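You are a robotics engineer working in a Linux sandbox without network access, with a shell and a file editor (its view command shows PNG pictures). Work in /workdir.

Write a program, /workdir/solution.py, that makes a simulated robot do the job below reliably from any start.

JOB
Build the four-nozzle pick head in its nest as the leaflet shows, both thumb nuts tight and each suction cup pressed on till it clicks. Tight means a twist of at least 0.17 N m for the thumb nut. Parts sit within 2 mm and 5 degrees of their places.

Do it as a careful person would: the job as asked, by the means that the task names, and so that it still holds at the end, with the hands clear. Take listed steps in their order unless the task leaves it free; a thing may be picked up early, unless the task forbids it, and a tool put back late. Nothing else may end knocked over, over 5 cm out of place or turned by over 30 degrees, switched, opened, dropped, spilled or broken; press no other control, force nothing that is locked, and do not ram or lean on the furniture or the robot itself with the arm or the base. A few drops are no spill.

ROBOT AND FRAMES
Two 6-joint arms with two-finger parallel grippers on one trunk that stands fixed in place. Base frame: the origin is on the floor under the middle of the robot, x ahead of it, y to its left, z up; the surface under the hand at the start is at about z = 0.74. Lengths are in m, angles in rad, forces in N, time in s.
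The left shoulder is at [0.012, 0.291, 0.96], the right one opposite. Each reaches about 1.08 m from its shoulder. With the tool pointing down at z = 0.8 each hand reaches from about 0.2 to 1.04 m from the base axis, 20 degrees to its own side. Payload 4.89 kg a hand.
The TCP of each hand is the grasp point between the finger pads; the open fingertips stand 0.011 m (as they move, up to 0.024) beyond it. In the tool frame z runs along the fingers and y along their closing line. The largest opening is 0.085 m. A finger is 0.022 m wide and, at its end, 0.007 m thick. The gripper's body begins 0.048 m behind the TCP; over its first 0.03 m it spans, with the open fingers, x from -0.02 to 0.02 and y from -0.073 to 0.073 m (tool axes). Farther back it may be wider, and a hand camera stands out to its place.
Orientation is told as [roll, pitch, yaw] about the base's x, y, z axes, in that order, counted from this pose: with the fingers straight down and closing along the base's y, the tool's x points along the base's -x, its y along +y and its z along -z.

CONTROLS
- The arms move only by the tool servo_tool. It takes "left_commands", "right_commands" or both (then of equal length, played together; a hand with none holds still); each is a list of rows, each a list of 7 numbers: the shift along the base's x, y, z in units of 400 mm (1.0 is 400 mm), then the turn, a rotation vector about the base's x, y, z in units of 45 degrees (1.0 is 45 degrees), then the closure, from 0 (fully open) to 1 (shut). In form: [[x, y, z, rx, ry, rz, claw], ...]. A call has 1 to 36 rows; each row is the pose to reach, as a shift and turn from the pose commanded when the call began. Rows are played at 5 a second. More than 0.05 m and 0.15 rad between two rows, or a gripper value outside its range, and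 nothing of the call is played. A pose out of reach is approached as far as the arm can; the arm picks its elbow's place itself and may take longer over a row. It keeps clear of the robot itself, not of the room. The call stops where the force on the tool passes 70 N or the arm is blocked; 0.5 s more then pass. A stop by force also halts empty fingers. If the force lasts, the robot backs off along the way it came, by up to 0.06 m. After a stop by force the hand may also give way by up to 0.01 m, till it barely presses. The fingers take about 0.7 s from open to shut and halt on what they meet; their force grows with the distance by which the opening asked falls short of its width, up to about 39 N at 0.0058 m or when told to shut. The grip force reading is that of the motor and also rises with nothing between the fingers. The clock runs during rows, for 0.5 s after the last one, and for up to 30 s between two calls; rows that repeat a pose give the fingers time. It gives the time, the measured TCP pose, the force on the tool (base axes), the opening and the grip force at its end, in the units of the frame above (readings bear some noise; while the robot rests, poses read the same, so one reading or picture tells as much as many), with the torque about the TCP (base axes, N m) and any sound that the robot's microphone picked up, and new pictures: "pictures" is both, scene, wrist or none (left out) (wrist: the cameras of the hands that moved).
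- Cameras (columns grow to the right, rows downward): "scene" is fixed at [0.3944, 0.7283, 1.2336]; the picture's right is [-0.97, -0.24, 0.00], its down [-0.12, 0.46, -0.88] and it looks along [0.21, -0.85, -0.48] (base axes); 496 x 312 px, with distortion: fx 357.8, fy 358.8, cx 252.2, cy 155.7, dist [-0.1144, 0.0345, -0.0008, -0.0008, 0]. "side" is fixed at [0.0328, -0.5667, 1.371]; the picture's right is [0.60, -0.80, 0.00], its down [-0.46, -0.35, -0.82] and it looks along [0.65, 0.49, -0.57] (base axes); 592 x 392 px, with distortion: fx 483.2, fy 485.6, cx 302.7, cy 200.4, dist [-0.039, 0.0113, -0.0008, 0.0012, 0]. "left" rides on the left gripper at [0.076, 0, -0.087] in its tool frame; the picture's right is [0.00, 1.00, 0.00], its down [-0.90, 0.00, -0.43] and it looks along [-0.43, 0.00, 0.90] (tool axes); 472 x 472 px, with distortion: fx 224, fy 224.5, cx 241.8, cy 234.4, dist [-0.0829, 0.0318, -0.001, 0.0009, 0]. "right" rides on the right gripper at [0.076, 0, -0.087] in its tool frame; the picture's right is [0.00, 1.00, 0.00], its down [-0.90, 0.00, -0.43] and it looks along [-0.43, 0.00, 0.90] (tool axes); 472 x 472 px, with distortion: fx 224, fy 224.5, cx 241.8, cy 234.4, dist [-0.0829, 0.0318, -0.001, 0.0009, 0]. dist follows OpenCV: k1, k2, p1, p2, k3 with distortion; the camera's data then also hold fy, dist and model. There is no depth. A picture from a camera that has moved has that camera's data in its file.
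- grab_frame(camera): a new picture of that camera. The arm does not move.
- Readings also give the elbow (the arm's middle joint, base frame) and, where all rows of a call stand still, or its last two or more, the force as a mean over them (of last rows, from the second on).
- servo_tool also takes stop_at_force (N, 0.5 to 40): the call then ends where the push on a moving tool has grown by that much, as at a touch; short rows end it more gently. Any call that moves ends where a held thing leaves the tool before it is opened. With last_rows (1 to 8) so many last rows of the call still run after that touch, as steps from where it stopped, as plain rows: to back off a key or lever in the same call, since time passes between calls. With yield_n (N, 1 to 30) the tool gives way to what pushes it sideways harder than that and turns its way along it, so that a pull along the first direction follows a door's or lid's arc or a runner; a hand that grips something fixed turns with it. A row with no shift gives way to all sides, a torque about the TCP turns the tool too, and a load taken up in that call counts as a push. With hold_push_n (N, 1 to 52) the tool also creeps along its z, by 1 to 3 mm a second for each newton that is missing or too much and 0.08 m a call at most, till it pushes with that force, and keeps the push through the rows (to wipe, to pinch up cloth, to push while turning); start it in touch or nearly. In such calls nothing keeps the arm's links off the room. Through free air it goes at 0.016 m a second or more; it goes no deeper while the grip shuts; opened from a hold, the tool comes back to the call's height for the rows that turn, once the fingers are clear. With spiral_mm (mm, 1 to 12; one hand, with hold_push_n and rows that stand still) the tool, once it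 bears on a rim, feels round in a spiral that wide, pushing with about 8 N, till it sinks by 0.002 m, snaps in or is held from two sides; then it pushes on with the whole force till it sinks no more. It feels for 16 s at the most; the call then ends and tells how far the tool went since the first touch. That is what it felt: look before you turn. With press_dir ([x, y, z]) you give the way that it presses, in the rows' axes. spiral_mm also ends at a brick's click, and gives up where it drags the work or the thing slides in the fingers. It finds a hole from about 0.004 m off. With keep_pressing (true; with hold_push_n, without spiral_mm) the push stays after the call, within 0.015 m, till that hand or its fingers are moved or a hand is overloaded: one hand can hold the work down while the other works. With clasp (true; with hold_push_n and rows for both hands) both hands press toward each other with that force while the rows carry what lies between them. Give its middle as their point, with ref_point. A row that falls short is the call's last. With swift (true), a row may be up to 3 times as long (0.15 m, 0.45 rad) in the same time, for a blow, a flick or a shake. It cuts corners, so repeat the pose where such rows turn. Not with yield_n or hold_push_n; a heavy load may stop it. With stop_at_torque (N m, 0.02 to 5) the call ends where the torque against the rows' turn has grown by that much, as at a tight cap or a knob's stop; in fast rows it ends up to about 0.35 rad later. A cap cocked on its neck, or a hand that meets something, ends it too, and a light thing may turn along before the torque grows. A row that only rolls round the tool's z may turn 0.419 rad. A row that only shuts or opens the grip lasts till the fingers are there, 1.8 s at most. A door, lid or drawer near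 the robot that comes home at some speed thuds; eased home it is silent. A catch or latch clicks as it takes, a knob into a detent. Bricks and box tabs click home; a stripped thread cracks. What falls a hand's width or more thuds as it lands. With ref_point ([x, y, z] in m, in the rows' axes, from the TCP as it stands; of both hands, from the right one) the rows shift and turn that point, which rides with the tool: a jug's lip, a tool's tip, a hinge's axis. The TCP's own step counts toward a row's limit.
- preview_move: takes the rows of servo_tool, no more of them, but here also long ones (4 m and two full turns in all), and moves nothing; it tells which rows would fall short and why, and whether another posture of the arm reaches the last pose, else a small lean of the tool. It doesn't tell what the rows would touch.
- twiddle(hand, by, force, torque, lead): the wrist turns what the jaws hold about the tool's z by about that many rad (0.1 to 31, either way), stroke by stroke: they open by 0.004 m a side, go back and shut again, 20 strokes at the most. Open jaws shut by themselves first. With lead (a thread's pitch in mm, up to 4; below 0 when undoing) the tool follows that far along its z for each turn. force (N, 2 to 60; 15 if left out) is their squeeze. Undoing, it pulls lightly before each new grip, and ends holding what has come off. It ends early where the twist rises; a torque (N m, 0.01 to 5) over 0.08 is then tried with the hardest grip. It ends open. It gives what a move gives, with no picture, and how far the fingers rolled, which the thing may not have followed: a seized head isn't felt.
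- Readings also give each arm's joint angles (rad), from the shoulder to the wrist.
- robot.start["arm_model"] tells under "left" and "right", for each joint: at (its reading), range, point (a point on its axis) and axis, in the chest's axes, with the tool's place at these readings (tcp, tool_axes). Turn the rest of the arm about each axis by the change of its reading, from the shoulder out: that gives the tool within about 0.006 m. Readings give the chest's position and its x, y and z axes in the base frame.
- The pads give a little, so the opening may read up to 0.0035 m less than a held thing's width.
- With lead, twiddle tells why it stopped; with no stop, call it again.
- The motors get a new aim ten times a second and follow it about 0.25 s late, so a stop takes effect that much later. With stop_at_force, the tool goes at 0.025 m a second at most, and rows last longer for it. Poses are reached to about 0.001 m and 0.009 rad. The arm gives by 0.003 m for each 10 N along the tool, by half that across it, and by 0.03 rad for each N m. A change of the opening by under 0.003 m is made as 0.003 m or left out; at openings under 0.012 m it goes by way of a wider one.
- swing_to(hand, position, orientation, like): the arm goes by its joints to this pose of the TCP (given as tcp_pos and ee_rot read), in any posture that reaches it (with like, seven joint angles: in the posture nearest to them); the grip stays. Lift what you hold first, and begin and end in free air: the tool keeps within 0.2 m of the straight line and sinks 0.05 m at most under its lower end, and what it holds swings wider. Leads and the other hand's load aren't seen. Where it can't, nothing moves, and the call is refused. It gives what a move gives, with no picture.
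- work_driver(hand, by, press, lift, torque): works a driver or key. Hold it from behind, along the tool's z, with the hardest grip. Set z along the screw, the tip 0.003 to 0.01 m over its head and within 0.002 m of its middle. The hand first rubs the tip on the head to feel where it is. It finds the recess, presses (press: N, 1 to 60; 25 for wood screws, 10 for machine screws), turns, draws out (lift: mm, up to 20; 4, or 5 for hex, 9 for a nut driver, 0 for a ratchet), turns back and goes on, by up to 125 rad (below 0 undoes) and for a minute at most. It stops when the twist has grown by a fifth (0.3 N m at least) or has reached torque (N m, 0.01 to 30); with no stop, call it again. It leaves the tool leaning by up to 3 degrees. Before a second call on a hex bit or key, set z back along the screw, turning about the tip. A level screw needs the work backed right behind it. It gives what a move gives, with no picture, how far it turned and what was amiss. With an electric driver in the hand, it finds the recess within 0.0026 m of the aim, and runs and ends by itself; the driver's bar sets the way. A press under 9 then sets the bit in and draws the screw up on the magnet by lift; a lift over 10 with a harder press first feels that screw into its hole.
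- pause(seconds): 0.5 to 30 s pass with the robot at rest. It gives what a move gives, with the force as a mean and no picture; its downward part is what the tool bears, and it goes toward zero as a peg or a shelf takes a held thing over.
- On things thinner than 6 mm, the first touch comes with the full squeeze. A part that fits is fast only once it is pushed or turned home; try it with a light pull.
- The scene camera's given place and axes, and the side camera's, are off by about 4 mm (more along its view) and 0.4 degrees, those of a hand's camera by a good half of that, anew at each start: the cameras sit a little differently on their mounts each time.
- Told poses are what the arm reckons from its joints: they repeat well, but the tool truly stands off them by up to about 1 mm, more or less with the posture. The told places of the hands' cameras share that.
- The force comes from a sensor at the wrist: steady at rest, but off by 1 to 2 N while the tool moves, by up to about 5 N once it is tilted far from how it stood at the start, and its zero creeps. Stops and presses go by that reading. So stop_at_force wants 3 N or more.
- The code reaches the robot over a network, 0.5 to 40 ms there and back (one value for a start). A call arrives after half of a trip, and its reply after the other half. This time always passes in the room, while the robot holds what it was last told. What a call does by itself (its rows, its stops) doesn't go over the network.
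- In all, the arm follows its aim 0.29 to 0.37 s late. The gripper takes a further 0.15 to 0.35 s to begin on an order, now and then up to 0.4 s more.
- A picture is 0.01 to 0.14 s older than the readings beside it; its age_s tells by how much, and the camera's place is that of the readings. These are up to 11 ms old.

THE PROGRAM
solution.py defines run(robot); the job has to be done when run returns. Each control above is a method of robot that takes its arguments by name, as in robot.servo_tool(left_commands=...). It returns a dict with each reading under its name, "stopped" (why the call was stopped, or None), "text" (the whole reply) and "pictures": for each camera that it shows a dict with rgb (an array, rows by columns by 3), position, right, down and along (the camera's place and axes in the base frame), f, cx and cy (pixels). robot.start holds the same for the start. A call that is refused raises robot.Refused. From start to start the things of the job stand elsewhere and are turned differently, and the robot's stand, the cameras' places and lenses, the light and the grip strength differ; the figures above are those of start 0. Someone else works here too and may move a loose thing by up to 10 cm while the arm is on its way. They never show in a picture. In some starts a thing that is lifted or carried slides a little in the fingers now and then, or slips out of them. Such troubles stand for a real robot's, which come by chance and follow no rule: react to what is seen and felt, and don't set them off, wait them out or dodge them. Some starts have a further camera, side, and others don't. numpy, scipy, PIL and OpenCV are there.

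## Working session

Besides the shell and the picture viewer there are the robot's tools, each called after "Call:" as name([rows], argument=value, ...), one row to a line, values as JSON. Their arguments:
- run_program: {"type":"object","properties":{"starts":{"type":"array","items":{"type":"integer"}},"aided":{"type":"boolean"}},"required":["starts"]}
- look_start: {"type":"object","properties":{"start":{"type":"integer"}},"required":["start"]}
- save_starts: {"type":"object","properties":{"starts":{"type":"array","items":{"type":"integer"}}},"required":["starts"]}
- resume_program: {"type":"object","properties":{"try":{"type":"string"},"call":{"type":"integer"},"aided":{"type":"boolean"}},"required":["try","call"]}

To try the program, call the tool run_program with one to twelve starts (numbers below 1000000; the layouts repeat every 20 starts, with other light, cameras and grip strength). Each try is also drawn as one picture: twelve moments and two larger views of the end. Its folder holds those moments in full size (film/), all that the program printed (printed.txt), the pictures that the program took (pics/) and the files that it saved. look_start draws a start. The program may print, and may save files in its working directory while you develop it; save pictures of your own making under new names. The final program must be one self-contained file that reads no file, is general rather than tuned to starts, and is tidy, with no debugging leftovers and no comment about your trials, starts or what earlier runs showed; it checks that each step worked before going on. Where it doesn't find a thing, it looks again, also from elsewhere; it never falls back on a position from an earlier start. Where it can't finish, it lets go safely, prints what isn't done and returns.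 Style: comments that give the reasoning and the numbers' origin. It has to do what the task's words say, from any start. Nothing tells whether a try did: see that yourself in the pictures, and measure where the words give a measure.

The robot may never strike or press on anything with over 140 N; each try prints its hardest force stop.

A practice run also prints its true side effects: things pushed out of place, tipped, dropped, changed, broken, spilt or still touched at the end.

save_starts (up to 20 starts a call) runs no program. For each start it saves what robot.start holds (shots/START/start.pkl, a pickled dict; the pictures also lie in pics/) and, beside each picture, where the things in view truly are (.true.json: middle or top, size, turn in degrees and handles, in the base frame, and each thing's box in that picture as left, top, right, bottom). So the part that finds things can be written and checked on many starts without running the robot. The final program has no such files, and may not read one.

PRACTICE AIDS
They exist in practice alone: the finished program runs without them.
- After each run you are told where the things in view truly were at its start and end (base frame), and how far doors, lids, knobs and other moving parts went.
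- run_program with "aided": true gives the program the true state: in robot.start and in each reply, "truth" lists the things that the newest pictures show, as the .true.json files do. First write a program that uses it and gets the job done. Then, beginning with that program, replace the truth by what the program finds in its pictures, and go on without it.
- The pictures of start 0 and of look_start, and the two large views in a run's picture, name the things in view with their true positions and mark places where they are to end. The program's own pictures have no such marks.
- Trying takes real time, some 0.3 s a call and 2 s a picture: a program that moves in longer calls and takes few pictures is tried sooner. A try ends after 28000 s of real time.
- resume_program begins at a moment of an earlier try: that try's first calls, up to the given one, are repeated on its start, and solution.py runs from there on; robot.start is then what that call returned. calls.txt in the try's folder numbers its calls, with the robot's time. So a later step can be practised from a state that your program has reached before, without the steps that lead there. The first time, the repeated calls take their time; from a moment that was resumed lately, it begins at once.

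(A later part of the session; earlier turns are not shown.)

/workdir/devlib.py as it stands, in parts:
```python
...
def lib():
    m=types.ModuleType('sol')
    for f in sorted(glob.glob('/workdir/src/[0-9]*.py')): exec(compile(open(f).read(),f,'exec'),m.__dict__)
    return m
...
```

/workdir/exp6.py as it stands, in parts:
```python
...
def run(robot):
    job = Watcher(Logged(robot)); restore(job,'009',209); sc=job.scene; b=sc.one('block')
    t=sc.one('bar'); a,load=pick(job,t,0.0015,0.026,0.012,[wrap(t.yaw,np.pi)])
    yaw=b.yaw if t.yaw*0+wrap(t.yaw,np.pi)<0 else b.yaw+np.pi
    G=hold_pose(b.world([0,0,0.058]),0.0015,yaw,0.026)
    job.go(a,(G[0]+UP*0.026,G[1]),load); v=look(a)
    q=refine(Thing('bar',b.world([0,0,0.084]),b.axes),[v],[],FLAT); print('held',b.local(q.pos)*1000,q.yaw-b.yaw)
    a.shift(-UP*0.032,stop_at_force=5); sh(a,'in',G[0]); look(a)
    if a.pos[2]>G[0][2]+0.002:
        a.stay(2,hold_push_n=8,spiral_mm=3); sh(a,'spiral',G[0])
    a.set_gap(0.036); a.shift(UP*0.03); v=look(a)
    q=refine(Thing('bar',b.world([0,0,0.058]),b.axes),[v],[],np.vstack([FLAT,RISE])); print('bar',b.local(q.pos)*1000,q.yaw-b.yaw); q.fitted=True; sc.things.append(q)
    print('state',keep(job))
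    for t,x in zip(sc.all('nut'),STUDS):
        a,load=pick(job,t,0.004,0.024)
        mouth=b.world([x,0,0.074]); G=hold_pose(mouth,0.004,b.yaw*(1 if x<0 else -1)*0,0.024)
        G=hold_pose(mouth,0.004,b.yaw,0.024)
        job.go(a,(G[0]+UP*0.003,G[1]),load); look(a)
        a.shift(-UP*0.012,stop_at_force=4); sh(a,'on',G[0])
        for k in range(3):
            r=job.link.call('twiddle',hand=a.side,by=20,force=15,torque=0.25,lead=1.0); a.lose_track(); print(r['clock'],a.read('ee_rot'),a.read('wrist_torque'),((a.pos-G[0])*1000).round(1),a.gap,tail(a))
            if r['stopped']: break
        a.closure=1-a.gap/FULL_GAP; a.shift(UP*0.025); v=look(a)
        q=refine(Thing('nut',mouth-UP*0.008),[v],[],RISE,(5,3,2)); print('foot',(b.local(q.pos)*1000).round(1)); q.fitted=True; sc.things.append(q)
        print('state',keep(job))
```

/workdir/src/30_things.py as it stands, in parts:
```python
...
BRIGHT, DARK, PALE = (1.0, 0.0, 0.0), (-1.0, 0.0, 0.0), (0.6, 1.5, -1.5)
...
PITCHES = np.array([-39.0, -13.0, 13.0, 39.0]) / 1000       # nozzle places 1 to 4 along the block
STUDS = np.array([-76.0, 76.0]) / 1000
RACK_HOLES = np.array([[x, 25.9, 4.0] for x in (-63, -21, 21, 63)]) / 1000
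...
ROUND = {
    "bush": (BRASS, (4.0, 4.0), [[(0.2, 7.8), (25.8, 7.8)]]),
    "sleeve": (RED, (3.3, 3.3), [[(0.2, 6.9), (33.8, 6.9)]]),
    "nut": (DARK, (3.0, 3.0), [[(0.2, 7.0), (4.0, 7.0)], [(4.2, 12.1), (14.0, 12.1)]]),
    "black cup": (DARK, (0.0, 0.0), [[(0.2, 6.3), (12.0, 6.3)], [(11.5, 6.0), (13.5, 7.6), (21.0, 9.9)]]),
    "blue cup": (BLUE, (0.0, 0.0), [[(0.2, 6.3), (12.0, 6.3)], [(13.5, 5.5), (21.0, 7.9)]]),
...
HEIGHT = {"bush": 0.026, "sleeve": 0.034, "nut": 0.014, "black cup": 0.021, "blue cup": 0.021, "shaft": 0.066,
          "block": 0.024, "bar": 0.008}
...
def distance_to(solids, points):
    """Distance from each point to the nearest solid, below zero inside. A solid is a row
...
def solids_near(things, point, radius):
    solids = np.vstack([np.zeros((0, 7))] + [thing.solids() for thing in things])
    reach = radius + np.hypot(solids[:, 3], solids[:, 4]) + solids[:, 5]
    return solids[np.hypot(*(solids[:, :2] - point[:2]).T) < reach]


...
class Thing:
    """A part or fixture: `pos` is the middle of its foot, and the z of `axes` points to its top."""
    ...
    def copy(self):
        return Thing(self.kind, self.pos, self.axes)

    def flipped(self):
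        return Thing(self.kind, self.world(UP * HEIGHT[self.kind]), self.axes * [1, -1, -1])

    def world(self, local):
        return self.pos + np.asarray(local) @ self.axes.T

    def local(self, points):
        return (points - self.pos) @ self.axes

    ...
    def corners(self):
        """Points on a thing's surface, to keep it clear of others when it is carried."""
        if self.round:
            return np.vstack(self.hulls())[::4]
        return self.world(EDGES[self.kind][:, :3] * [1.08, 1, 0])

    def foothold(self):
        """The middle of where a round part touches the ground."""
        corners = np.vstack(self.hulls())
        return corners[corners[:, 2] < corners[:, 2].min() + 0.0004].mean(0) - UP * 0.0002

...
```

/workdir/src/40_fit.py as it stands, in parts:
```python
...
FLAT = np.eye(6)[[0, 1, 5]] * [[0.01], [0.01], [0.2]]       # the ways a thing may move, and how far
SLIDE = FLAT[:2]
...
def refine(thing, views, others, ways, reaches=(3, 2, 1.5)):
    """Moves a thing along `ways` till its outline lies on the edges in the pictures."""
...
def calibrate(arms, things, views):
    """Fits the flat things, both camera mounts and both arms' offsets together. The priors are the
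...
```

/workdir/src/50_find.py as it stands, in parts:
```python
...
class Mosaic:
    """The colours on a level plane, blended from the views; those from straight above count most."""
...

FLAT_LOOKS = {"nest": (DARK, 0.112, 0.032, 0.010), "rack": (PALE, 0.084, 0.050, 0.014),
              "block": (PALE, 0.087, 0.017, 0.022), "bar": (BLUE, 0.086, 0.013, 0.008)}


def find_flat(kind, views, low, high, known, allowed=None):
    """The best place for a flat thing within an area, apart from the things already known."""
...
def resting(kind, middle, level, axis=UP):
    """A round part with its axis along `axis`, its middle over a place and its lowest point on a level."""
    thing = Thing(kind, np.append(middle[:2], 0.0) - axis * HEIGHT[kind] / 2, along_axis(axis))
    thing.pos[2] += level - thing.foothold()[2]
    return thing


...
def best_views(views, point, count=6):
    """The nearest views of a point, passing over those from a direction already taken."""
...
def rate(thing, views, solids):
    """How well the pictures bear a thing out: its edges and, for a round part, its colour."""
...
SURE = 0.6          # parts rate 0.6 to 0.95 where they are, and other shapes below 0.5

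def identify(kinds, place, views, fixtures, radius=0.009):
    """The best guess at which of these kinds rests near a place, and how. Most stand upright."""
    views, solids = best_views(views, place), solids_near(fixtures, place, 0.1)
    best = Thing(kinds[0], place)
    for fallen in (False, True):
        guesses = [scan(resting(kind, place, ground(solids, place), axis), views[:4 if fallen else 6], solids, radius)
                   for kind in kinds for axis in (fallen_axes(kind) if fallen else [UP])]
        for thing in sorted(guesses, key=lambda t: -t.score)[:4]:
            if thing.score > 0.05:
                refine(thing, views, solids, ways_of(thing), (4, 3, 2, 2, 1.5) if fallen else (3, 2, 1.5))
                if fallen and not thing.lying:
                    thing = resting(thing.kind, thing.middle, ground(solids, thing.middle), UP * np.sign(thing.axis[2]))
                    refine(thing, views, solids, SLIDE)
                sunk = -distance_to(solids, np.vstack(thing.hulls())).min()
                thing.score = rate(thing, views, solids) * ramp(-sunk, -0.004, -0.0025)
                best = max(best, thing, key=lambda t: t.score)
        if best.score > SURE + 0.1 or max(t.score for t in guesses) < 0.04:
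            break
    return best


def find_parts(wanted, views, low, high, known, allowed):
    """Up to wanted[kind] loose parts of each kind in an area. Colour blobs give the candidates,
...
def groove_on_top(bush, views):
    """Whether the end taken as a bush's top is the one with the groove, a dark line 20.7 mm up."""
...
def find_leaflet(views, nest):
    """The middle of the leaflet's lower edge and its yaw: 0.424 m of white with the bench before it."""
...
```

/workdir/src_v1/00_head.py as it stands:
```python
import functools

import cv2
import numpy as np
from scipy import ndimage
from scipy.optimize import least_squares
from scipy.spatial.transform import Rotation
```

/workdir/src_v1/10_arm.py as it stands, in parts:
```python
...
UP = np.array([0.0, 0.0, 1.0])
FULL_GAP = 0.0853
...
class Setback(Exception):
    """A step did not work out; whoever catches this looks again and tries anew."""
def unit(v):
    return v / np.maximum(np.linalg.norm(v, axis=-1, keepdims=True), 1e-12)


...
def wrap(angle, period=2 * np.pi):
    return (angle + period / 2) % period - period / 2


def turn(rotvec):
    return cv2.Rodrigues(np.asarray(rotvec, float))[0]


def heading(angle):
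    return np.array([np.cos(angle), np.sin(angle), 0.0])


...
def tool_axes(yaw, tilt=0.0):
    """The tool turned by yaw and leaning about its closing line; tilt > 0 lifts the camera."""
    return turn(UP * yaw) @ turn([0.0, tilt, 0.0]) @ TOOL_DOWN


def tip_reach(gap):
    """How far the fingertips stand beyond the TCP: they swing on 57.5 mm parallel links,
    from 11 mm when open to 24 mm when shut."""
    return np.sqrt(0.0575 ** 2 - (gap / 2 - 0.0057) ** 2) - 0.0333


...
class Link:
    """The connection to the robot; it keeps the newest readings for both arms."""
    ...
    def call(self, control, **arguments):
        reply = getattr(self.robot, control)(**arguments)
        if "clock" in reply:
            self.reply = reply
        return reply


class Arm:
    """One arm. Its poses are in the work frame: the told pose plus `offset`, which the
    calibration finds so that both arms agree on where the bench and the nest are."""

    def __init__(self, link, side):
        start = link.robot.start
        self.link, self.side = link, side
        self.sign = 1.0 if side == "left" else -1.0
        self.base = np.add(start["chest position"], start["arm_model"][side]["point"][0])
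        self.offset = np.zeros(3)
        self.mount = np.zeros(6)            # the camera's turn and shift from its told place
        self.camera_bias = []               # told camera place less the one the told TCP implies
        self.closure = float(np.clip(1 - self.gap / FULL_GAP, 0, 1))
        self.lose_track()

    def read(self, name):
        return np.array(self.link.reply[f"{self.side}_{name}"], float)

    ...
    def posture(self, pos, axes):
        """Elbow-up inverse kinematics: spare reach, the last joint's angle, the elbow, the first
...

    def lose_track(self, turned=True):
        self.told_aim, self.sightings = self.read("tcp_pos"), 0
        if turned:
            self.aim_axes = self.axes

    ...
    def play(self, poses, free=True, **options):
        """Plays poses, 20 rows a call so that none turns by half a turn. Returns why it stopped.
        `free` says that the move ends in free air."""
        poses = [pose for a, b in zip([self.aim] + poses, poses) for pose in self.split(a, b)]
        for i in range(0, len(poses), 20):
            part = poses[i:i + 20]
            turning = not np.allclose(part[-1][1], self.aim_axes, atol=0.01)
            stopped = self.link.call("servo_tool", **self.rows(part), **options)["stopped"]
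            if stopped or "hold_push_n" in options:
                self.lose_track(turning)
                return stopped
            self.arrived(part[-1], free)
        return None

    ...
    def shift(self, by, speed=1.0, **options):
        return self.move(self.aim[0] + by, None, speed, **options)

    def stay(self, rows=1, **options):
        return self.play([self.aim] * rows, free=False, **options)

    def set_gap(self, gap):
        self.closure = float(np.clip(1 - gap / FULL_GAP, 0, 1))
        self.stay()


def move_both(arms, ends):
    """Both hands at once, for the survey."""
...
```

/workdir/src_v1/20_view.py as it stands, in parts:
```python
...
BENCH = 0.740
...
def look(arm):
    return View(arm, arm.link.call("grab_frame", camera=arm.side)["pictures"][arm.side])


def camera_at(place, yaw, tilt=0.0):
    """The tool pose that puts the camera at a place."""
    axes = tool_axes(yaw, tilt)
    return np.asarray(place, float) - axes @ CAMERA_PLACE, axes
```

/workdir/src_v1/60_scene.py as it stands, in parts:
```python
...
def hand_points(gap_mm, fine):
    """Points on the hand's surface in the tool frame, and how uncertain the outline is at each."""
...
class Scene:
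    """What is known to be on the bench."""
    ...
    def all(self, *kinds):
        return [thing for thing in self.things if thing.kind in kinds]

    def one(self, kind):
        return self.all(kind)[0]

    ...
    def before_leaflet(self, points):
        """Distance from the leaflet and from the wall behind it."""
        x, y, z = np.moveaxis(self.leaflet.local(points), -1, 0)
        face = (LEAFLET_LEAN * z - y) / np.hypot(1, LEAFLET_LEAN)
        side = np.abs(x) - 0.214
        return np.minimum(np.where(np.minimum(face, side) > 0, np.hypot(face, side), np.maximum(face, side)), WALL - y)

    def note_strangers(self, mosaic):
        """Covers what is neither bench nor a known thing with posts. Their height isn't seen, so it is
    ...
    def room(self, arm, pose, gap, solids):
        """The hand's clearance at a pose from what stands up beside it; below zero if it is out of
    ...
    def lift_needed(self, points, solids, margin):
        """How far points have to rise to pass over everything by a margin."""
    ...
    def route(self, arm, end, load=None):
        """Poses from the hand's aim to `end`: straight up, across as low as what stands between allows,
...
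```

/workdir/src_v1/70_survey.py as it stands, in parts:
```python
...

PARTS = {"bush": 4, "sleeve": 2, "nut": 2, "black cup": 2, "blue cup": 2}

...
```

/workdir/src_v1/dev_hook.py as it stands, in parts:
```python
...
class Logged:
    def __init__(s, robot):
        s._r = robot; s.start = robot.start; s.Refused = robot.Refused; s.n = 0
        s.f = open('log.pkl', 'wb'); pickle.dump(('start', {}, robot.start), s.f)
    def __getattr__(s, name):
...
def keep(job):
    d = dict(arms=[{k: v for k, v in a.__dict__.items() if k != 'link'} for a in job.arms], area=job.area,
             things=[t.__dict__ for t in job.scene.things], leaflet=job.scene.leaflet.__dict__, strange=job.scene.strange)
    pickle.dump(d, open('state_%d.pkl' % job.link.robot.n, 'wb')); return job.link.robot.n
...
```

View /workdir/v/a.png

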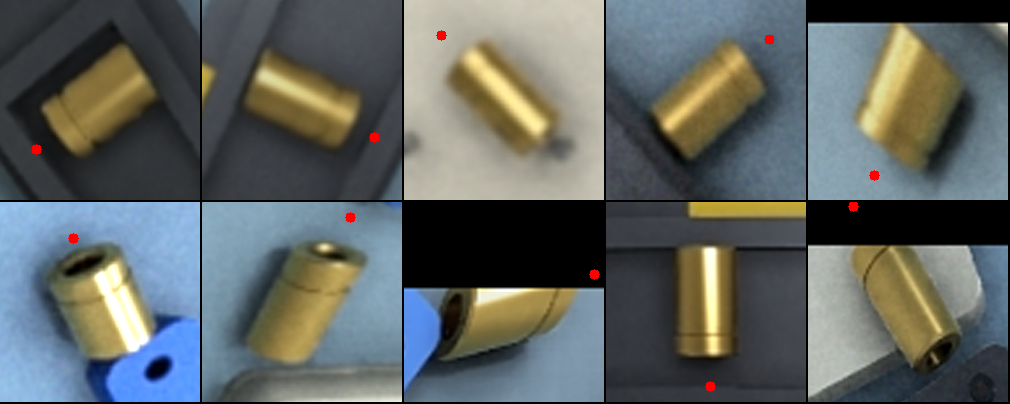

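```bash
cd /workdir
cat > src/65_plan.py <<'EOF'


# ---------------------------------------------------------------- choosing a grip

# In mm: the height on a part that the pads have to cover, the height that they have to stay above
# while it is fitted, its width there, and how far it goes from meeting its counterpart to its seat.
GRIPS = {kind: np.array(row) / 1000 for kind, row in {
    "block": (18, 9, 34, 6), "bush": (22, 17.5, 16, 14), "shaft": (53, 45, 8, 22), "sleeve": (26, 18, 14, 50),
    "bar": (6, 1.5, 26, 22), "nut": (11, 4, 24.5, 8), "black cup": (20, 6, 20, 9.5), "blue cup": (20, 6, 16, 9.5),
}.items()}
YAWS = np.arange(-12, 12) * np.pi / 12
PAD = 0.011                 # half a finger's width
MAX_TILT = np.radians(57)   # beyond this the hand's body comes down on the bench


class Move:
    """One pick and place. The arm takes `thing` with the tool at `grip`, holds it as `load` (its pose
    in the tool frame), and leaves it as `target` with the tool turned to `axes`."""

    def __init__(self, arm, thing, grip, load, width, opening):
        self.arm, self.thing, self.grip, self.load = arm, thing, grip, load
        self.width, self.opening = width, opening
        self.target = self.axes = None

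    release = property(lambda self: (self.target.pos - self.axes @ self.load.pos, self.axes))


def holds(thing, lay):
    """The ways to take a thing with a level closing line, as rows: the thing (a sleeve either way
    round), the tool's yaw, the turn about the closing line that stands it up or lays it down, the
    point that the pads cover, how far the fingertips may pass that point, and the width."""
    cover, above, width, _ = GRIPS[thing.kind]
    if not thing.round:
        # A grip off the middle lets the block's weight turn it in the fingers; the bar is light.
        shifts = (0, 0.012, -0.012) if thing.kind == "block" else (0, 0.026, -0.026, 0.05, -0.05)
        return [(thing, thing.yaw + half, 0.0, thing.world([x, 0, cover]), cover - above, width)
                for x in shifts for half in (0, np.pi)]
    rows = []
    for part in (thing, thing.flipped())[:1 + (thing.kind == "sleeve" and thing.lying)]:
        lean, toward = np.arccos(np.clip(part.axis[2], -1, 1)), np.arctan2(part.axis[1], part.axis[0])
        # A part on its head is taken by what is then its upper end.
        point = part.world(UP * (cover if lean < 2.0 else 0.0045))
        flat = np.pi / 2 if lay else 0.0
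        rows += [(part, yaw + half, sign * (lean - flat), point, cover - above, width)
                 for yaw in ([toward] if part.lying else YAWS) for half, sign in ((0, 1), (np.pi, -1))
                 if sign > 0 or not part.upright]
    if lay and abs(thing.axis[2]) < 0.25:
        # End to end, for a part that lies in a pocket or against something.
        rows += [(thing, toward + side, 0.0, thing.middle + UP * 0.003, 0.009, HEIGHT[thing.kind])
                 for side in (np.pi / 2, -np.pi / 2)]
    return rows


def pad_place(limits, deepest):
    """Where the middle of the fingertips should be, along the tool's x and z, from the point to be
    covered, and how far that point then is from the pad's edges. Each limit is a tilt of the tool
    and how far below the point the pads may reach at that tilt."""
    x = np.linspace(-0.008, 0.008, 33)
    z = np.min([(below - x * np.sin(-tilt) - PAD * abs(np.sin(tilt))) / np.cos(tilt) for tilt, below in limits], 0)
    z = np.minimum(z, deepest)
    inside = np.minimum(z, PAD - np.abs(x))
    best = np.argmax(np.minimum(inside, 0.005) + 0.1 * z - 0.05 * np.abs(x))
    return np.array([x[best], 0.0, z[best]]), inside[best]


def placed(load, axes, target):
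    """Where a load ends when it is left at a target with the tool turned to `axes`."""
    thing = Thing(load.kind, target.pos, axes @ load.axes)
    thing.fitted = target.fitted
    if thing.round and not thing.upright:
        thing = resting(load.kind, target.pos, target.pos[2], thing.axis)
    return thing


def find_release(scene, move, yaw, tilt, targets, need):
    """Sets the move's target and last pose to the first that leaves the hand `need` of room. At the
    pick head the fingers close across the block if they can, as its parts stand close together."""
    for target in targets:
        solids = scene.solids(target.pos, 0.3, [move.thing])
        across = sorted([target.yaw, target.yaw + np.pi], key=lambda y: abs(wrap(y - yaw)))
        others = sorted(YAWS[::2], key=lambda y: abs(wrap(y - yaw)))
        if move.load.round and not target.fitted:
            across = [yaw]
        for turned in across + others * (move.load.round and not (target.fitted and target.kind == "nut")):
            move.axes = tool_axes(turned, tilt)
            move.target = placed(move.load, move.axes, target)
            if scene.room(move.arm, move.release, move.opening, solids) >= need:
                return True
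    return False


def plan_move(scene, arms, thing, targets, lay=False, need=0.0012):
    """The plainest move of a thing to one of the targets that leaves `need` of room round the
    fingers, or None. It ends upright, or lying with `lay`. The first arm is preferred."""
    cover, above, _, _ = GRIPS[thing.kind]
    goal = targets[0]
    level = thing.foothold()[2] if thing.round else thing.pos[2]
    options = []
    for part, yaw, over, point, deepest, width in holds(thing, lay):
        left_at = placed(Thing(part.kind, part.pos, tool_axes(yaw, over).T @ part.axes), tool_axes(yaw), goal)
        height = left_at.world(part.local(point))[2] - goal.pos[2]
        below = height - (above if goal.fitted else 0.0015)
        for tilt in over / 2 + np.radians([0, 8, -8, 16, -16, 26, -26, 45, -45]):
            # A nut has to be held square for the wrist to screw it on.
            if max(abs(tilt), abs(tilt - over)) > MAX_TILT or (goal.fitted and goal.kind == "nut" and abs(tilt) + abs(over) > 0.01):
                continue
            for lift in (0.0015, 0.0045, 0.0072):
                tip, inside = pad_place([(tilt, point[2] - level - lift), (tilt - over, below)], deepest)
                if inside > 0.0022:
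                    turned = abs(wrap(yaw - goal.yaw, np.pi)) if goal.fitted else abs(wrap(yaw))
                    cost = (3 * abs(tilt - over / 2) + 30 * lift - 400 * min(inside, 0.004) + 0.2 * turned
                            + 20 * np.hypot(*part.local(point)[:2]))
                    options += [(cost + 0.4 * k + 0.05 * abs(wrap(yaw - np.arctan2(*-arm.aim_axes[1::-1, 0]))),
                                 arm, part, yaw, tilt, over, point, tip, width) for k, arm in enumerate(arms)]
    solids, tried, dead_ends = scene.solids(thing.middle, 0.3, [thing]), set(), set()
    for _, arm, part, yaw, tilt, over, point, tip, width in sorted(options, key=lambda option: option[0]):
        axes = tool_axes(yaw, tilt)
        pos = point + axes @ (tip - UP * tip_reach(width))
        load = Thing(part.kind, (part.pos - pos) @ axes, axes.T @ part.axes)
        held = (arm.side, *np.round(load.pos, 4), round(tilt - over, 2))
        if held in dead_ends or (held, yaw) in tried:
            continue
        tried.add((held, yaw))
        for opening in (width + 0.010, width + 0.006):
            if scene.room(arm, (pos, axes), opening, solids) >= need:
                move = Move(arm, thing, (pos, axes), load, width, opening)
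                if find_release(scene, move, yaw, tilt - over, targets, min(need, 0.002)):
                    return move
                dead_ends.add(held)
                break
    return None


def free_places(scene, arms, thing):
    """A few roomy places for a part on the open bench before the nest, which both arms reach. A
    shaft doesn't stand by itself, so its places are the rack's empty holes."""
    nest = scene.one("nest").pos
    grid = np.stack(np.meshgrid(np.arange(0.40, nest[0] + 0.1, 0.015), nest[1] + np.arange(-0.25, 0.25, 0.015), [BENCH]), -1)
    grid = grid.reshape(-1, 3)
    solids = scene.solids(nest, 1.0, [thing])
    places = []
    for axes in [np.eye(3)] if thing.round else [turn(UP * yaw) for yaw in (0, -np.pi / 2, -np.pi / 4, np.pi / 4)]:
        body = Thing(thing.kind, np.zeros(3), axes).corners()[::5] * [1, 1, 0]
        clear = np.minimum(distance_to(solids, grid[:, None] + body).min(1), scene.before_leaflet(grid) - 0.1)
        far = np.max([np.linalg.norm((grid - arm.base)[:, :2], axis=1) for arm in arms], 0)
        merit = np.minimum(clear, 0.06) - 0.06 * np.linalg.norm(grid - thing.middle, axis=1) - np.maximum(far - 0.72, 0) / 4
        for _ in range(4):
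            best = merit.argmax()
            if clear[best] > 0.012:
                places.append((merit[best], Thing(thing.kind, grid[best], axes)))
            merit = np.where(np.linalg.norm(grid - grid[best], axis=1) < 0.05, -1, merit)
    return [place for _, place in sorted(places, key=lambda row: -row[0])]
EOF
python3 - <<'EOF'
import re
f='/workdir/src/70_survey.py'
s=open(f).read()
i=s.index('PARTS = '); 
new='''PARTS = {"bush": 4, "shaft": 4, "sleeve": 2, "nut": 2, "black cup": 2, "blue cup": 2}
FLAT_PARTS = ("shaft rack", "rack", "block", "bar")


class Watcher:
    """Moves the hands about and keeps the scene up to date from their cameras."""

    def __init__(self, robot):
        self.link = Link(robot)
        self.arms = [Arm(self.link, "left"), Arm(self.link, "right")]
        self.scene = Scene()
        self.area = None                    # the low and high corners of where the parts can be

    def arms_for(self, point):
        """Both arms, the nearer first; one that is out already saves parking it."""
        return sorted(self.arms, key=lambda arm: np.linalg.norm(point - arm.base) + 0.1 * self.parked(arm))

    def parked(self, arm):
        return arm.aim[0][1] * arm.sign > 0.54 and arm.aim[0][0] < 0.4

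    def park(self, arm):
        if not self.parked(arm):
            arm.play(self.scene.route(arm, (np.array([0.36, 0.56 * arm.sign, 0.98]), tool_axes(0.0))))

    def go(self, arm, pose, load=None):
        """Takes a hand to a pose, with the other one out of its way."""
        self.park(self.arms[arm is self.arms[0]])
        stopped = arm.play(self.scene.route(arm, pose, load))
        if stopped:
            raise Setback(f"the {arm.side} hand was stopped: {stopped}")

    def within_reach(self, arm, pose):
        """A pose for a picture, raised over what stands there and drawn toward the shoulder as needed."""
        pos, axes = pose
        while arm.posture(pos, axes)[0] < 0.02 and np.linalg.norm((pos - arm.base)[:2]) > 0.5:
            pos = pos + 0.01 * unit((arm.base - pos) * [1, 1, 0])
        if self.scene.leaflet:
            points = pos + hand_points(round(arm.gap * 1000), False)[0] @ axes.T
            pos = pos + UP * self.scene.lift_needed(points, self.scene.solids(pos, 0.13), 0.02)
        return pos, axes

    def peer(self, arm, point, height, back, side=0.0, tilt=0.0):
        """A view of a point from `back` before it; `side` swings the camera round it from the shoulder's side."""
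        yaw = np.arctan2(*(point - arm.base)[1::-1]) + side
        self.go(arm, self.within_reach(arm, camera_at(point + UP * height - back * heading(yaw), yaw, tilt)))
        return look(arm)

    def look_down(self, places):
        """A view from each hand, with its camera at these places."""
        move_both(self.arms, [self.within_reach(arm, camera_at(place, 0.0)) for arm, place in zip(self.arms, places)])
        return [look(arm) for arm in self.arms]

    def sweep(self, middle, height=1.02):
        """Sixteen views, two at a time, of the bench round the nest."""
        views, pairs = [], [(0.33, -0.11), (0.11, -0.33)]
        for ahead in (0.10, -0.03, -0.16, -0.27):
            for pair in pairs:
                views += self.look_down([[middle[0] + ahead, np.clip(middle[1], -0.08, 0.08) + y, height] for y in pair])
            pairs.reverse()
        return views

    def open_bench(self, points):
        """Leaves out the leaflet, whose drawings have the parts' colours."""
        x, y, _ = np.moveaxis(self.scene.leaflet.local(points), -1, 0)
        return (y < -0.004) | (np.abs(x) > 0.225 + 0.6 * y)

    def survey(self):
        """Finds the nest from high up and the rest from 0.28 m over the bench, and calibrates the
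        cameras on the flat things."""
        scene = self.scene
        views = self.look_down([[0.60, 0.16, 1.12], [0.60, -0.16, 1.12]])
        x, y, _ = find_flat("nest", views, (0.4, -0.4), (0.9, 0.4), []).pos
        views += self.sweep((x, y))
        self.area = np.array([x - 0.38, -0.56]), np.array([x + 0.24, 0.52])
        nest = find_flat("nest", views, (x - 0.1, y - 0.25), (x + 0.1, y + 0.25), [])
        scene.things, scene.leaflet = [nest], find_leaflet(views, nest)
        for kind in ("rack", "rack", "block", "bar"):
            scene.things.append(find_flat(kind, views, *self.area, scene.things, self.open_bench))
        max(scene.all("rack"), key=lambda t: t.pos[1]).kind = "shaft rack"
        nest.pos = nest.world([0, 0.002, 0])
        rack = scene.one("shaft rack")
        scene.things += [Thing("shaft", rack.world(hole)) for hole in RACK_HOLES]
        for arm in self.arms[::-1]:
            # Turning the hand about the nest tells a shift of the camera from one of the arm.
            outward = np.arctan2(*(nest.pos - arm.base)[1::-1])
            views += [self.peer(arm, nest.pos, 0.22, back, side, tilt) for back, side, tilt in
                      ((0.05, -1.7, 0.0), (0.12, -outward, -0.35), (0.0, -outward, 0.2), (0.05, 1.7, 0.0))]
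        calibrate(self.arms, [t for t in scene.things if not t.round], views)
        self.take_stock(views, *self.area)
        scene.note_strangers(Mosaic(views, BENCH + 0.01, (x - 0.38, -0.7), (x + 0.3, 0.6)))

    def take_stock(self, views, low, high):
        """Brings the loose things of an area up to date: drops what the views don't bear out, and
        looks there for all that is missing."""
        scene = self.scene
        for thing in list(scene.things):
            if not thing.fitted and thing.kind != "nest" and np.all((low < thing.middle[:2]) & (thing.middle[:2] < high)):
                if self.confirm(thing, best_views(views, thing.middle)) < 0.45:
                    scene.things.remove(thing)
        for kind in FLAT_PARTS:
            if not scene.all(kind):
                thing = find_flat(kind, views, low - 0.06, high + 0.06, scene.things, self.open_bench)
                if self.confirm(thing, best_views(views, thing.middle, 8), (6, 4, 3, 2, 1.5)) > 0.45:
                    scene.things.append(thing)
        for shaft in self.empty_holes():
            if len(scene.all("shaft")) < PARTS["shaft"] and self.confirm(shaft, best_views(views, shaft.middle)) > 0.45:
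                scene.things.append(shaft)
        wanted = {kind: count - len(scene.all(kind)) for kind, count in PARTS.items()}
        if any(wanted.values()):
            scene.things += find_parts(wanted, views, low, high, scene.things, self.open_bench)

    def empty_holes(self):
        """A shaft for each hole of the rack that none is known to stand in."""
        holes = [Thing("shaft", rack.world(hole)) for rack in self.scene.all("shaft rack") for hole in RACK_HOLES]
        return [hole for hole in holes if all(np.linalg.norm(hole.pos - t.pos) > 0.01 for t in self.scene.all("shaft"))]

    def confirm(self, thing, views, reaches=(4, 3, 2, 1.5)):
        """Mends a thing's place from fresh views and rates it there."""
        solids = solids_near([t for t in self.scene.things if t is not thing and not t.round], thing.middle, 0.15)
        if views:
            refine(thing, views, solids, FLAT if thing.lying or not thing.round else SLIDE, reaches)
        thing.score = rate(thing, views, solids)
        return thing.score

    def inspect(self, thing):
        """Takes a close look from two sides at a part that has fallen or is in doubt, and puts what
        it shows in the part's stead."""
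        arm = self.arms_for(thing.middle)[0]
        views = [self.peer(arm, thing.middle, 0.15, 0.035, side) for side in (-0.9, 0.9)]
        self.scene.things.remove(thing)
        found = identify([thing.kind], thing.middle, views, [t for t in self.scene.things if not t.round], first=thing)
        log('inspect', thing.kind, found.pos, found.axis, found.score)
        if found.score > 0.5:
            if found.kind == "bush" and not groove_on_top(found, views):
                found = found.flipped()
            found.views = views
            self.scene.things.append(found)

    def search(self, place):
        """Looks again round a place; what is moved or falls stays within about 0.1 m."""
        arm = self.arms_for(place)[0]
        place = np.append(place[:2], BENCH)
        views = [self.peer(arm, place + 0.07 * heading(angle), 0.25, 0.03) for angle in np.pi * np.array([0.25, 0.75, 1.25, 1.75])]
        self.take_stock(views, place[:2] - 0.15, place[:2] + 0.15)

    def search_all(self, attempt):
        """Looks over the whole bench, from other places at each attempt and farther afield."""
        for arm in self.arms:
            self.park(arm)
        views = self.sweep(self.scene.one("nest").pos[:2] + 0.04 * heading(2.1 * attempt)[:2], 1.02 + 0.02 * attempt)
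        self.take_stock(views, self.area[0] - 0.03 * attempt, self.area[1] + 0.03 * attempt)
'''
open(f,'w').write(s[:i]+new)

def sub(f,a,b,n=1):
    s=open(f).read(); assert s.count(a)>=1,(f,a); open(f,'w').write(s.replace(a,b,n))
f='/workdir/src/50_find.py'
sub(f,'''FLAT_LOOKS = {"nest": (DARK, 0.112, 0.032, 0.010), "rack": (PALE, 0.084, 0.050, 0.014),
''','''FLAT_LOOKS = {"nest": (DARK, 0.112, 0.032, 0.010), "rack": (PALE, 0.084, 0.050, 0.014),
              "shaft rack": (PALE, 0.084, 0.050, 0.018),
''')
sub(f,'''def identify(kinds, place, views, fixtures, radius=0.009):''','''def identify(kinds, place, views, fixtures, radius=0.009, first=None):''')
sub(f,'''        for thing in sorted(guesses, key=lambda t: -t.score)[:4]:
            if thing.score > 0.05:''','''        if first and fallen != first.upright:
            guesses.append(first)
        for thing in sorted(guesses, key=lambda t: -t.score)[:4]:
            if thing.score > 0.05:''')
f='/workdir/src/60_scene.py'
sub(f,'''    def one(self, kind):''','''    def loose(self, *kinds):
        return [thing for thing in self.all(*kinds) if not thing.fitted]

    def one(self, kind):''')
EOF
cat > src/80_job.py <<'EOF'


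# ---------------------------------------------------------------- building the pick head

# The leaflet's steps in their order: the part, its place along the block and the height of its foot
# above the block's. Place 1 is at the left as seen from the nest's label.
STEPS = ([("block", 0.0, 0.0)] + [("bush", x, 0.010) for x in PITCHES] + [("shaft", x, 0.014) for x in PITCHES]
         + [("sleeve", x, 0.024) for x in STUDS] + [("bar", 0.0, 0.058)] + [("nut", x, 0.066) for x in STUDS]
         + [("black cup", x, 0.0705) for x in PITCHES[::2]] + [("blue cup", x, 0.0705) for x in PITCHES[1::2]])
NEST_FLOOR = 0.010
TOUCH = 5.0                 # N: well above the force sensor's error in motion
NUT_TORQUE = 0.25           # N m: the 0.17 asked for, with a margin
DOWN = [0.0, 0.0, -1.0]


class Builder(Watcher):
    """Fits the parts one by one, and mends what goes wrong on the way."""

    def __init__(self, robot):
        super().__init__(robot)
        self.carrying = None                # the move under way, while its part is in the hand
        self.trouble_at = None              # where to look if the step under way fails

    # ---- taking a part

    def pick(self, move):
        arm, thing, (pos, axes) = move.arm, move.thing, move.grip
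        self.trouble_at = thing.middle
        arm.set_gap(move.opening)
        lowest_pad = pos[2] + axes[2, 2] * tip_reach(move.width) - abs(axes[2, 0]) * PAD
        top = thing.solids()[:, 6].max() if thing.round else thing.pos[2] + HEIGHT[thing.kind]
        self.go(arm, (pos + UP * (top + 0.012 - lowest_pad), axes))
        view, planned = look(arm), thing.copy()
        self.confirm(thing, [view] + thing.views)
        seen = self.confirm(thing.copy(), [view], ())
        log('hover', thing.kind, arm.side, (thing.middle - planned.middle) * 1000, seen)
        if seen < 0.35 or np.linalg.norm(thing.middle - planned.middle) > 0.004:
            raise Setback(f"the {thing.kind} is not where it was")
        pos, axes = thing.world(planned.local(pos)), thing.axes @ planned.axes.T @ axes
        arm.move(pos, axes, stop_at_force=TOUCH)
        if arm.pos[2] > pos[2] + 0.002:
            raise Setback(f"the fingers met something at the {thing.kind}")
        arm.set_gap(0.0)
        log('grip', (arm.pos - pos) * 1000, arm.gap * 1000)
        if not 0.55 * move.width < arm.gap < move.width + 0.003:
            arm.set_gap(move.opening)
            raise Setback(f"the fingers missed the {thing.kind}")
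        # The jaws centre the part between them; along the pads it stays where it stood.
        move.load.pos += (pos - arm.pos) @ axes * [1, 0, 1]
        self.scene.things.remove(thing)
        self.carrying = move
        look(arm)

    def check_held(self, move):
        if move.arm.gap < 0.55 * move.width:
            raise Setback(f"the {move.load.kind} slipped out of the fingers")

    # ---- leaving it

    def deliver(self, move):
        arm, target = move.arm, move.target
        entry = GRIPS[target.kind][3] if target.fitted else 0.014 * (target.kind == "shaft" and target.upright)
        self.trouble_at = None
        self.go(arm, (move.release[0] + UP * (entry + 0.008), move.axes), move.load)
        self.check_held(move)
        seat = move.release[0]
        if target.fitted:
            seat = seat + self.local_error(look(arm))
            arm.move(seat + UP * (entry + 0.004), stop_at_force=TOUCH)
        if target.fitted and target.kind == "nut":
            self.screw_on(move, seat)
        elif target.fitted and "cup" in target.kind:
            self.press_on(move, seat)
        else:
            self.lower(move, seat, entry)
        self.let_go(move)
        self.scene.things.append(target)
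        self.trouble_at = target.middle
        self.check_placed(move)

    def local_error(self, view):
        """How far the work seems shifted from this pose of the arm, which stands up to 1 mm off its reading."""
        built = [t for t in self.scene.things if t.fitted and not t.round]
        base = (built or self.scene.all("nest"))[-1]
        solids = solids_near([t for t in self.scene.things if t is not base], base.pos, 0.15)
        error = refine(base.copy(), [view], solids, SLIDE).pos - base.pos
        log('local', error * 1000)
        return np.clip(error, -0.0012, 0.0012)

    def lower(self, move, seat, entry):
        """Lowers the part till it bears. If that is on the rim of its hole, the hand feels round for it."""
        arm = move.arm
        for feel in (False, True) if entry else (False,):
            if feel:
                arm.stay(2, hold_push_n=8, spiral_mm=4, press_dir=DOWN)
                log('spiral', (arm.pos - seat) * 1000, arm.link.reply['stopped'])
                self.check_held(move)
            arm.shift(UP * (seat[2] - 0.003 - arm.aim[0][2]), free=False, stop_at_force=TOUCH)
            log('lower', (arm.pos - seat) * 1000, arm.force, arm.link.reply['stopped'])
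            self.check_held(move)
            # A part that has slid down in the fingers bears that much sooner.
            if arm.pos[2] - seat[2] < (min(0.6 * entry, 0.008) or 0.008):
                return
        raise Setback(f"the {move.load.kind} did not go home")

    def press_on(self, move, seat):
        """A cup snaps over its shaft's tip at 10 to 14 N."""
        arm = move.arm
        arm.shift(UP * (seat[2] - arm.aim[0][2]), free=False, stop_at_force=4)
        log('touch', (arm.pos - seat) * 1000)
        for options in ({"hold_push_n": 18}, {"hold_push_n": 24, "spiral_mm": 3}):
            self.check_held(move)
            arm.stay(8, press_dir=DOWN, **options)
            log('press', (arm.pos - seat) * 1000, arm.force, arm.link.heard(), arm.link.reply['stopped'])
            if arm.link.heard("snap", "click"):
                arm.shift(UP * 0.001, free=False)
                return
        raise Setback(f"the {move.load.kind} did not click")

    def screw_on(self, move, seat):
        """The nut takes about six turns of its 1 mm thread from its first touch."""
        arm = move.arm
        arm.shift(UP * (seat[2] - arm.aim[0][2]), free=False, stop_at_force=4)
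        log('touch', (arm.pos - seat) * 1000)
        self.check_held(move)
        rolled = 0.0
        for _ in range(6):
            text = self.link.call("twiddle", hand=arm.side, by=20, force=15, torque=NUT_TORQUE, lead=1.0)["text"]
            arm.take_over()
            rolled += float((re.findall(r"fingers rolled: (-?[\d.]+)", text) or [0])[0])
            log('twiddle', (arm.pos - seat) * 1000, rolled, arm.gap, text[text.find('fingers rolled'):])
            if "rose to the torque" in text:
                return
            if "hold nothing" in text:
                break
            # 5 mm above the plain grip the pads still cover the knurl and sweep over the next shaft.
            arm.move(seat + UP * 0.005, free=False, stop_at_force=TOUCH)
        raise Setback("the nut did not come tight")

    def let_go(self, move):
        move.arm.set_gap(max(move.opening, move.arm.gap))
        self.carrying = None

    def check_placed(self, move):
        """Lifts the hand off the part and makes sure from a picture that it is where it belongs."""
        arm, target = move.arm, move.target
        arm.shift(UP * max(target.solids()[:, 6].max() + 0.03 - arm.aim[0][2], 0.03) if target.round else UP * 0.03, 0.6)
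        view, seen = look(arm), target.copy()
        solids = solids_near([t for t in self.scene.things if t is not target], target.middle, 0.12)
        refine(seen, [view], solids, FLAT if seen.lying or not seen.round else SLIDE)
        score = rate(seen, [view], solids)
        log('placed', target.kind, (seen.pos - target.pos) * 1000, score)
        if not target.fitted:
            target.pos, target.axes, target.score = seen.pos, seen.axes, score

    # ---- getting parts ready

    def plan(self, things, targets, lay=False):
        """A move of any of these things: a roomy one if there is one, else a tight one."""
        for need in (0.004, 0.0012):
            for thing in things:
                move = plan_move(self.scene, self.arms_for((2 * thing.middle + targets[0].pos) / 3), thing, targets, lay, need)
                if move:
                    return move
        return None

    def places_for(self, thing, lay=False):
        return self.empty_holes() if thing.kind == "shaft" and not lay else free_places(self.scene, self.arms, thing)

    def in_doubt(self, thing):
        return thing.round and not thing.views and (thing.score < SURE or not thing.upright)

    def set_aside(self, thing, spared=()):
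        """Gets a thing one move nearer to standing free: stands it on a free place, or lays it there,
        or takes away its nearest neighbour."""
        if self.in_doubt(thing):
            return self.inspect(thing)
        for lay in (False, True)[:1 + (not thing.upright)]:
            places = self.places_for(thing, lay)
            move = places and self.plan([thing], places, lay)
            if move:
                log('ASIDE', thing.kind, thing.pos, thing.axis, '->', move.target.pos, move.target.axis)
                self.pick(move)
                return self.deliver(move)
        near = self.near(thing, 0.05, spared)
        if not near:
            self.trouble_at = thing.middle
            raise Setback(f"there is no way to take the {thing.kind}")
        return self.set_aside(near[0], (*spared, thing))

    def near(self, thing, margin, spared=()):
        """The loose small parts within a margin of a thing's footprint, nearest first."""
        rows = [(distance_to(thing.solids(), t.corners() * [1, 1, 0]).min(), t) for t in self.scene.loose(*ROUND)
                if t is not thing and t not in spared and not (t.kind == "shaft" and t.upright)]
        return [t for distance, t in sorted(rows, key=lambda row: row[0]) if distance < margin]

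    def advance(self, goal):
        """Does the next thing toward a goal. Returns whether a part is now fitted there."""
        parts = sorted(self.scene.loose(goal.kind), key=lambda t: (self.in_doubt(t), not t.upright, np.linalg.norm(t.middle - goal.pos)))
        in_the_way = self.near(goal, 0.004) + (self.near(parts[0], 0.001) if not goal.round else [])
        if in_the_way:
            self.set_aside(in_the_way[0])
            return False
        move = self.plan([t for t in parts if not self.in_doubt(t) and (t.upright or t.kind == "shaft")], [goal])
        if not move:
            self.set_aside(parts[0])
            return False
        self.pick(move)
        self.deliver(move)
        return True

    def recover(self):
        """After a setback: puts down what the hand still holds, then looks where it went wrong."""
        move = self.carrying
        if move and move.arm.gap > 0.55 * move.width and move.arm.closure == 1:
            tilt = np.arcsin(-move.axes[2, 0])
            for targets in (self.places_for(move.thing), free_places(self.scene, self.arms, move.thing)):
                if find_release(self.scene, move, np.arctan2(*-move.axes[1::-1, 0]), tilt, targets, 0.002):
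                    return self.deliver(move)
        if move:
            self.trouble_at = move.arm.pos
            self.let_go(move)
        if self.trouble_at is not None:
            self.search(self.trouble_at)
        return None

    def fit(self, goal):
        setbacks = sweeps = 0
        failed = False
        for _ in range(40):
            try:
                if failed:
                    self.recover()
                    failed = False
                if not self.scene.loose(goal.kind):
                    if sweeps == 3:
                        break
                    self.search_all(sweeps)
                    sweeps += 1
                elif self.advance(goal):
                    return True
            except Setback as setback:
                print(f"{setback}; trying again")
                failed, setbacks = True, setbacks + 1
                if setbacks > 8:
                    break
        return False

    def build(self, first=0):
        """Returns the steps that are not done."""
        nest = self.scene.one("nest")
        for k, (kind, x, z) in list(enumerate(STEPS))[first:]:
            goal = Thing(kind, nest.world([x, 0, NEST_FLOOR + z]), nest.axes)
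            goal.fitted = True
            log('==== STEP', k, kind, keep(self))
            if not self.fit(goal):
                return STEPS[k:]
        return []

    def withdraw(self):
        for arm in self.arms:
            self.park(arm)
EOF
python3 - <<'EOF'
def sub(f,a,b,n=1):
    s=open(f).read(); assert s.count(a)>=1,(f,a); open(f,'w').write(s.replace(a,b,n))
f='/workdir/src/10_arm.py'
sub(f,'''            self.reply = reply
        return reply
''','''            self.reply = reply
        return reply

    def heard(self, *sounds):
        """Whether the microphone picked up one of these sounds in the last call."""
        return any(sound in line for line in re.findall(r"heard: (.*)", self.reply["text"]) for sound in sounds)
''')
sub(f,'''        self.closure = float(np.clip(1 - self.gap / FULL_GAP, 0, 1))
        self.lose_track()
''','''        self.take_over()
''')
sub(f,'''    def lose_track(self, turned=True):''','''    def take_over(self):
        """Goes on from how hand and fingers stand, after a control that moved them by itself."""
        self.closure = float(np.clip(1 - self.gap / FULL_GAP, 0, 1))
        self.lose_track()

    def lose_track(self, turned=True):''')
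sub('/workdir/src/00_head.py','import functools\n','import functools\nimport re\n')
f='/workdir/src/dev_hook.py'
s=open(f).read()
s=s.replace("things=[t.__dict__ for t in job.scene.things]","things=[dict(t.__dict__, views=[]) for t in job.scene.things]")
s=s.replace("    def __init__(s, robot):\n","    def __init__(s, robot):\n        global LG; LG = s\n")
s+='''
LG = None
def log(*a):
    def f(x):
        if isinstance(x, np.ndarray): return '[' + ' '.join('%.3f' % v if np.abs(x).max() < 1.05 and False else '%.4g' % round(v, 3) for v in x) + ']'
        if isinstance(x, (float, np.floating)): return '%.3g' % x
        return str(x).replace('\\n', ' / ').replace("; the commanded pose now lies on the row's line, as far along as the tool got", '').replace('the force on the tool changed by as much as was asked', 'touch')[:200]
    with open('dev.txt', 'a') as o: o.write('#%d %.0fs ' % (LG.n if LG else 0, time.process_time()) + ' '.join(map(f, a)) + '\\n')
_print = print
def print(*a, **k):
    _print(*a, **k)
    if LG: log('PRINT', *a)
'''
open(f,'w').write(s)
EOF
cat > main_dev.py <<'EOF'
def run(robot):
    job = Builder(Logged(robot))
    job.survey()
    log('survey', *['%s %.2f' % (t.kind, t.score) for t in job.scene.things])
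    left = job.build()
    job.withdraw()
    print('left', left, 'cpu %.0f' % time.process_time(), 'clock', job.link.reply['clock'])
EOF
./build.sh main_dev.py
cat > t8.py <<'EOF'
# offline planner test: walk through the job on the surveyed scenes with ideal execution
from devlib import *
import sys,time
S=lib(); S.log=lambda *a:None; S.keep=lambda j:0
for s in map(int,sys.argv[1:]):
    link,arms,views,known=scene(S,s); leaf=known.pop()
    job=S.Builder(link.robot); job.link=link; job.arms=list(arms.values()); sc=job.scene; sc.leaflet=leaf; sc.things=known
    x=known[0].pos[0]; job.area=np.array([x-0.38,-0.56]),np.array([x+0.24,0.52])
    t0=time.time(); job.take_stock(views,*job.area); sc.note_strangers(S.Mosaic(views,S.BENCH+0.01,(x-0.38,-0.7),(x+0.3,0.6))); t1=time.time()
    out=[]
    def insp(t): t.views=[1]
    def pick(m): sc.things.remove(m.thing)
    def deliver(m):
        m.target.score=1; sc.things.append(m.target); t1=np.degrees(np.arcsin(-m.grip[1][2,0])); t2=np.degrees(np.arcsin(-m.axes[2,0]))
        out.append('%s%s:%s%s%s'%('' if m.target.fitted else '*',m.thing.kind[:3],m.arm.side[0],'(%d>%d%s)'%(round(t1),round(t2),'' if m.target.upright else ' lay w%d'%(m.width*1000)) if abs(t1)+abs(t2)>1 or not m.target.upright else '','!' if m.opening-m.width<0.008 else ''))
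    def search(*a): raise SystemExit('search '+str(out))
    job.inspect,job.pick,job.deliver,job.search,job.search_all=insp,pick,deliver,search,search
    try: r=job.build()
    except SystemExit as e: r=e
    print(s,len(sc.things),'%.0f+%.0fs'%(t1-t0,time.time()-t1),r,' '.join(out))
EOF
python3 t8.py 0 1 2 3 4 5 & python3 t8.py 6 8 11 14 15 16; wait
```

```text
6 21 8+1s [] *nut:r blo:r bus:l bus:r bus:l *bus:r(37>-53) bus:l sha:l sha:l sha:l sha:l sle:r sle:r bar:l nut:r nut:r bla:r! bla:r blu:r blu:r
8 21 7+1s [] *nut:l blo:r bus:l bus:l bus:l *bus:l(36>-52) bus:l sha:l sha:l sha:l sha:l sle:l sle:r *bla:l bar:l nut:l nut:r bla:l bla:r blu:r blu:r
11 21 5+1s [] blo:l bus:l bus:l bus:r bus:l sha:l sha:l sha:l sha:l sle:l sle:l bar:l nut:l nut:r bla:r bla:r blu:l blu:r
14 21 5+1s [] *bla:l *bus:r(-45>45) blo:r bus:l bus:l bus:r bus:l sha:l sha:l sha:l sha:l sle:l sle:r bar:l nut:r nut:r bla:l bla:r blu:l blu:r
15 21 7+3s [] blo:l bus:l bus:l bus:l *bus:r(0>0 lay w16) *bus:r(45>-45) bus:r sha:l sha:l sha:l sha:l sle:l sle:r bar:r nut:r *nut:l(23>-23) nut:r bla:r bla:r blu:r *blu:r(35>-51) blu:l
16 21 20+1s [] blo:r bus:r bus:l bus:l bus:l sha:l sha:l sha:l sha:l sle:r sle:r *nut:r(24>-24) bar:r nut:r nut:r bla:r bla:r blu:r blu:r
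0 21 7+1s [] *bus:r(0>0 lay w26) *bus:l(-46>46) blo:r bus:r bus:l bus:l *bus:r(37>-53) bus:l sha:l sha:l sha:l sha:l sle:r sle:r bar:r nut:r nut:r bla:r bla:r blu:r blu:r!
1 21 8+14s [('bush', np.float64(0.013), 0.01), ('bush', np.float64(0.039), 0.01), ('shaft', np.float64(-0.039), 0.014), ('shaft', np.float64(-0.013), 0.014), ('shaft', np.float64(0.013), 0.014), ('shaft', np.float64(0.039), 0.014), ('sleeve', np.float64(-0.076), 0.024), ('sleeve', np.float64(0.076), 0.024), ('bar', 0.0, 0.058), ('nut', np.float64(-0.076), 0.066), ('nut', np.float64(0.076), 0.066), ('black cup', np.float64(-0.039), 0.0705), ('black cup', np.float64(0.013), 0.0705), ('blue cup', np.float64(-0.013), 0.0705), ('blue cup', np.float64(0.039), 0.0705)] *bla:l blo:l bus:l bus:l *bus:l(-1>1 lay w16) *bus:l(0>0 lay w16) *bus:l(0>0 lay w16) *bus:l(0>0 lay w16) *bus:l(0>0 lay w16) *bus:l(0>0 lay w16) *bus:l(0>0 lay w16) *bus:l(0>0 lay w16) *bus:l(0>0 lay w16) *bus:l(0>0 lay w16) *bus:l(0>0 lay w16) *bus:l(0>0 lay w16) *bus:l(0>0 lay w16) *bus:l(0>0 lay w16) *bus:l(0>0 lay w16) *bus:l(0>0 lay w16) *bus:l(0>0 lay w16) *bus:l(0>0 lay w16) *bus:l(0>0 lay w16) *bus:l(0>0 lay w16)
2 21 6+1s [] blo:l bus:l bus:l bus:l bus:l sha:l sha:l sha:l sha:l sle:r sle:r bar:r nut:r nut:r bla:r *bla:l(40>-40) bla:l blu:l blu:l
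3 21 6+2s [] blo:l bus:l bus:l bus:l *bus:r(-9>-7 lay w16) *bus:r(-45>45) bus:r sha:l sha:l sha:l sha:l sle:r *sle:l(-2>2 lay w14) *sle:r(45>-45) sle:r *bla:r bar:r nut:l nut:r bla:r bla:r blu:r blu:r
4 21 11+12s [('blue cup', np.float64(0.039), 0.0705)] *bus:l blo:l bus:l bus:l bus:l *bus:l(-47>47) bus:r sha:l sha:l sha:l sha:l sle:r sle:r bar:l nut:r nut:r bla:r bla:r blu:r *blu:r(1>-1 lay w16) *blu:r(0>0 lay w16) *blu:r(0>0 lay w16) *blu:r(0>0 lay w16) *blu:r(0>0 lay w16) *blu:r(0>0 lay w16) *blu:r(0>0 lay w16) *blu:r(0>0 lay w16) *blu:r(0>0 lay w16) *blu:r(0>0 lay w16) *blu:r(0>0 lay w16) *blu:r(0>0 lay w16) *blu:r(0>0 lay w16) *blu:r(0>0 lay w16) *blu:r(0>0 lay w16) *blu:r(0>0 lay w16) *blu:r(0>0 lay w16) *blu:r(0>0 lay w16) *blu:r(0>0 lay w16) *blu:r(0>0 lay w16)
5 21 7+1s [] *bus:r blo:r bus:r bus:r bus:r bus:l sha:l sha:l sha:l sha:l sle:r *sle:l(45>-45) sle:r bar:r nut:r nut:r bla:r bla:l blu:r blu:r
```

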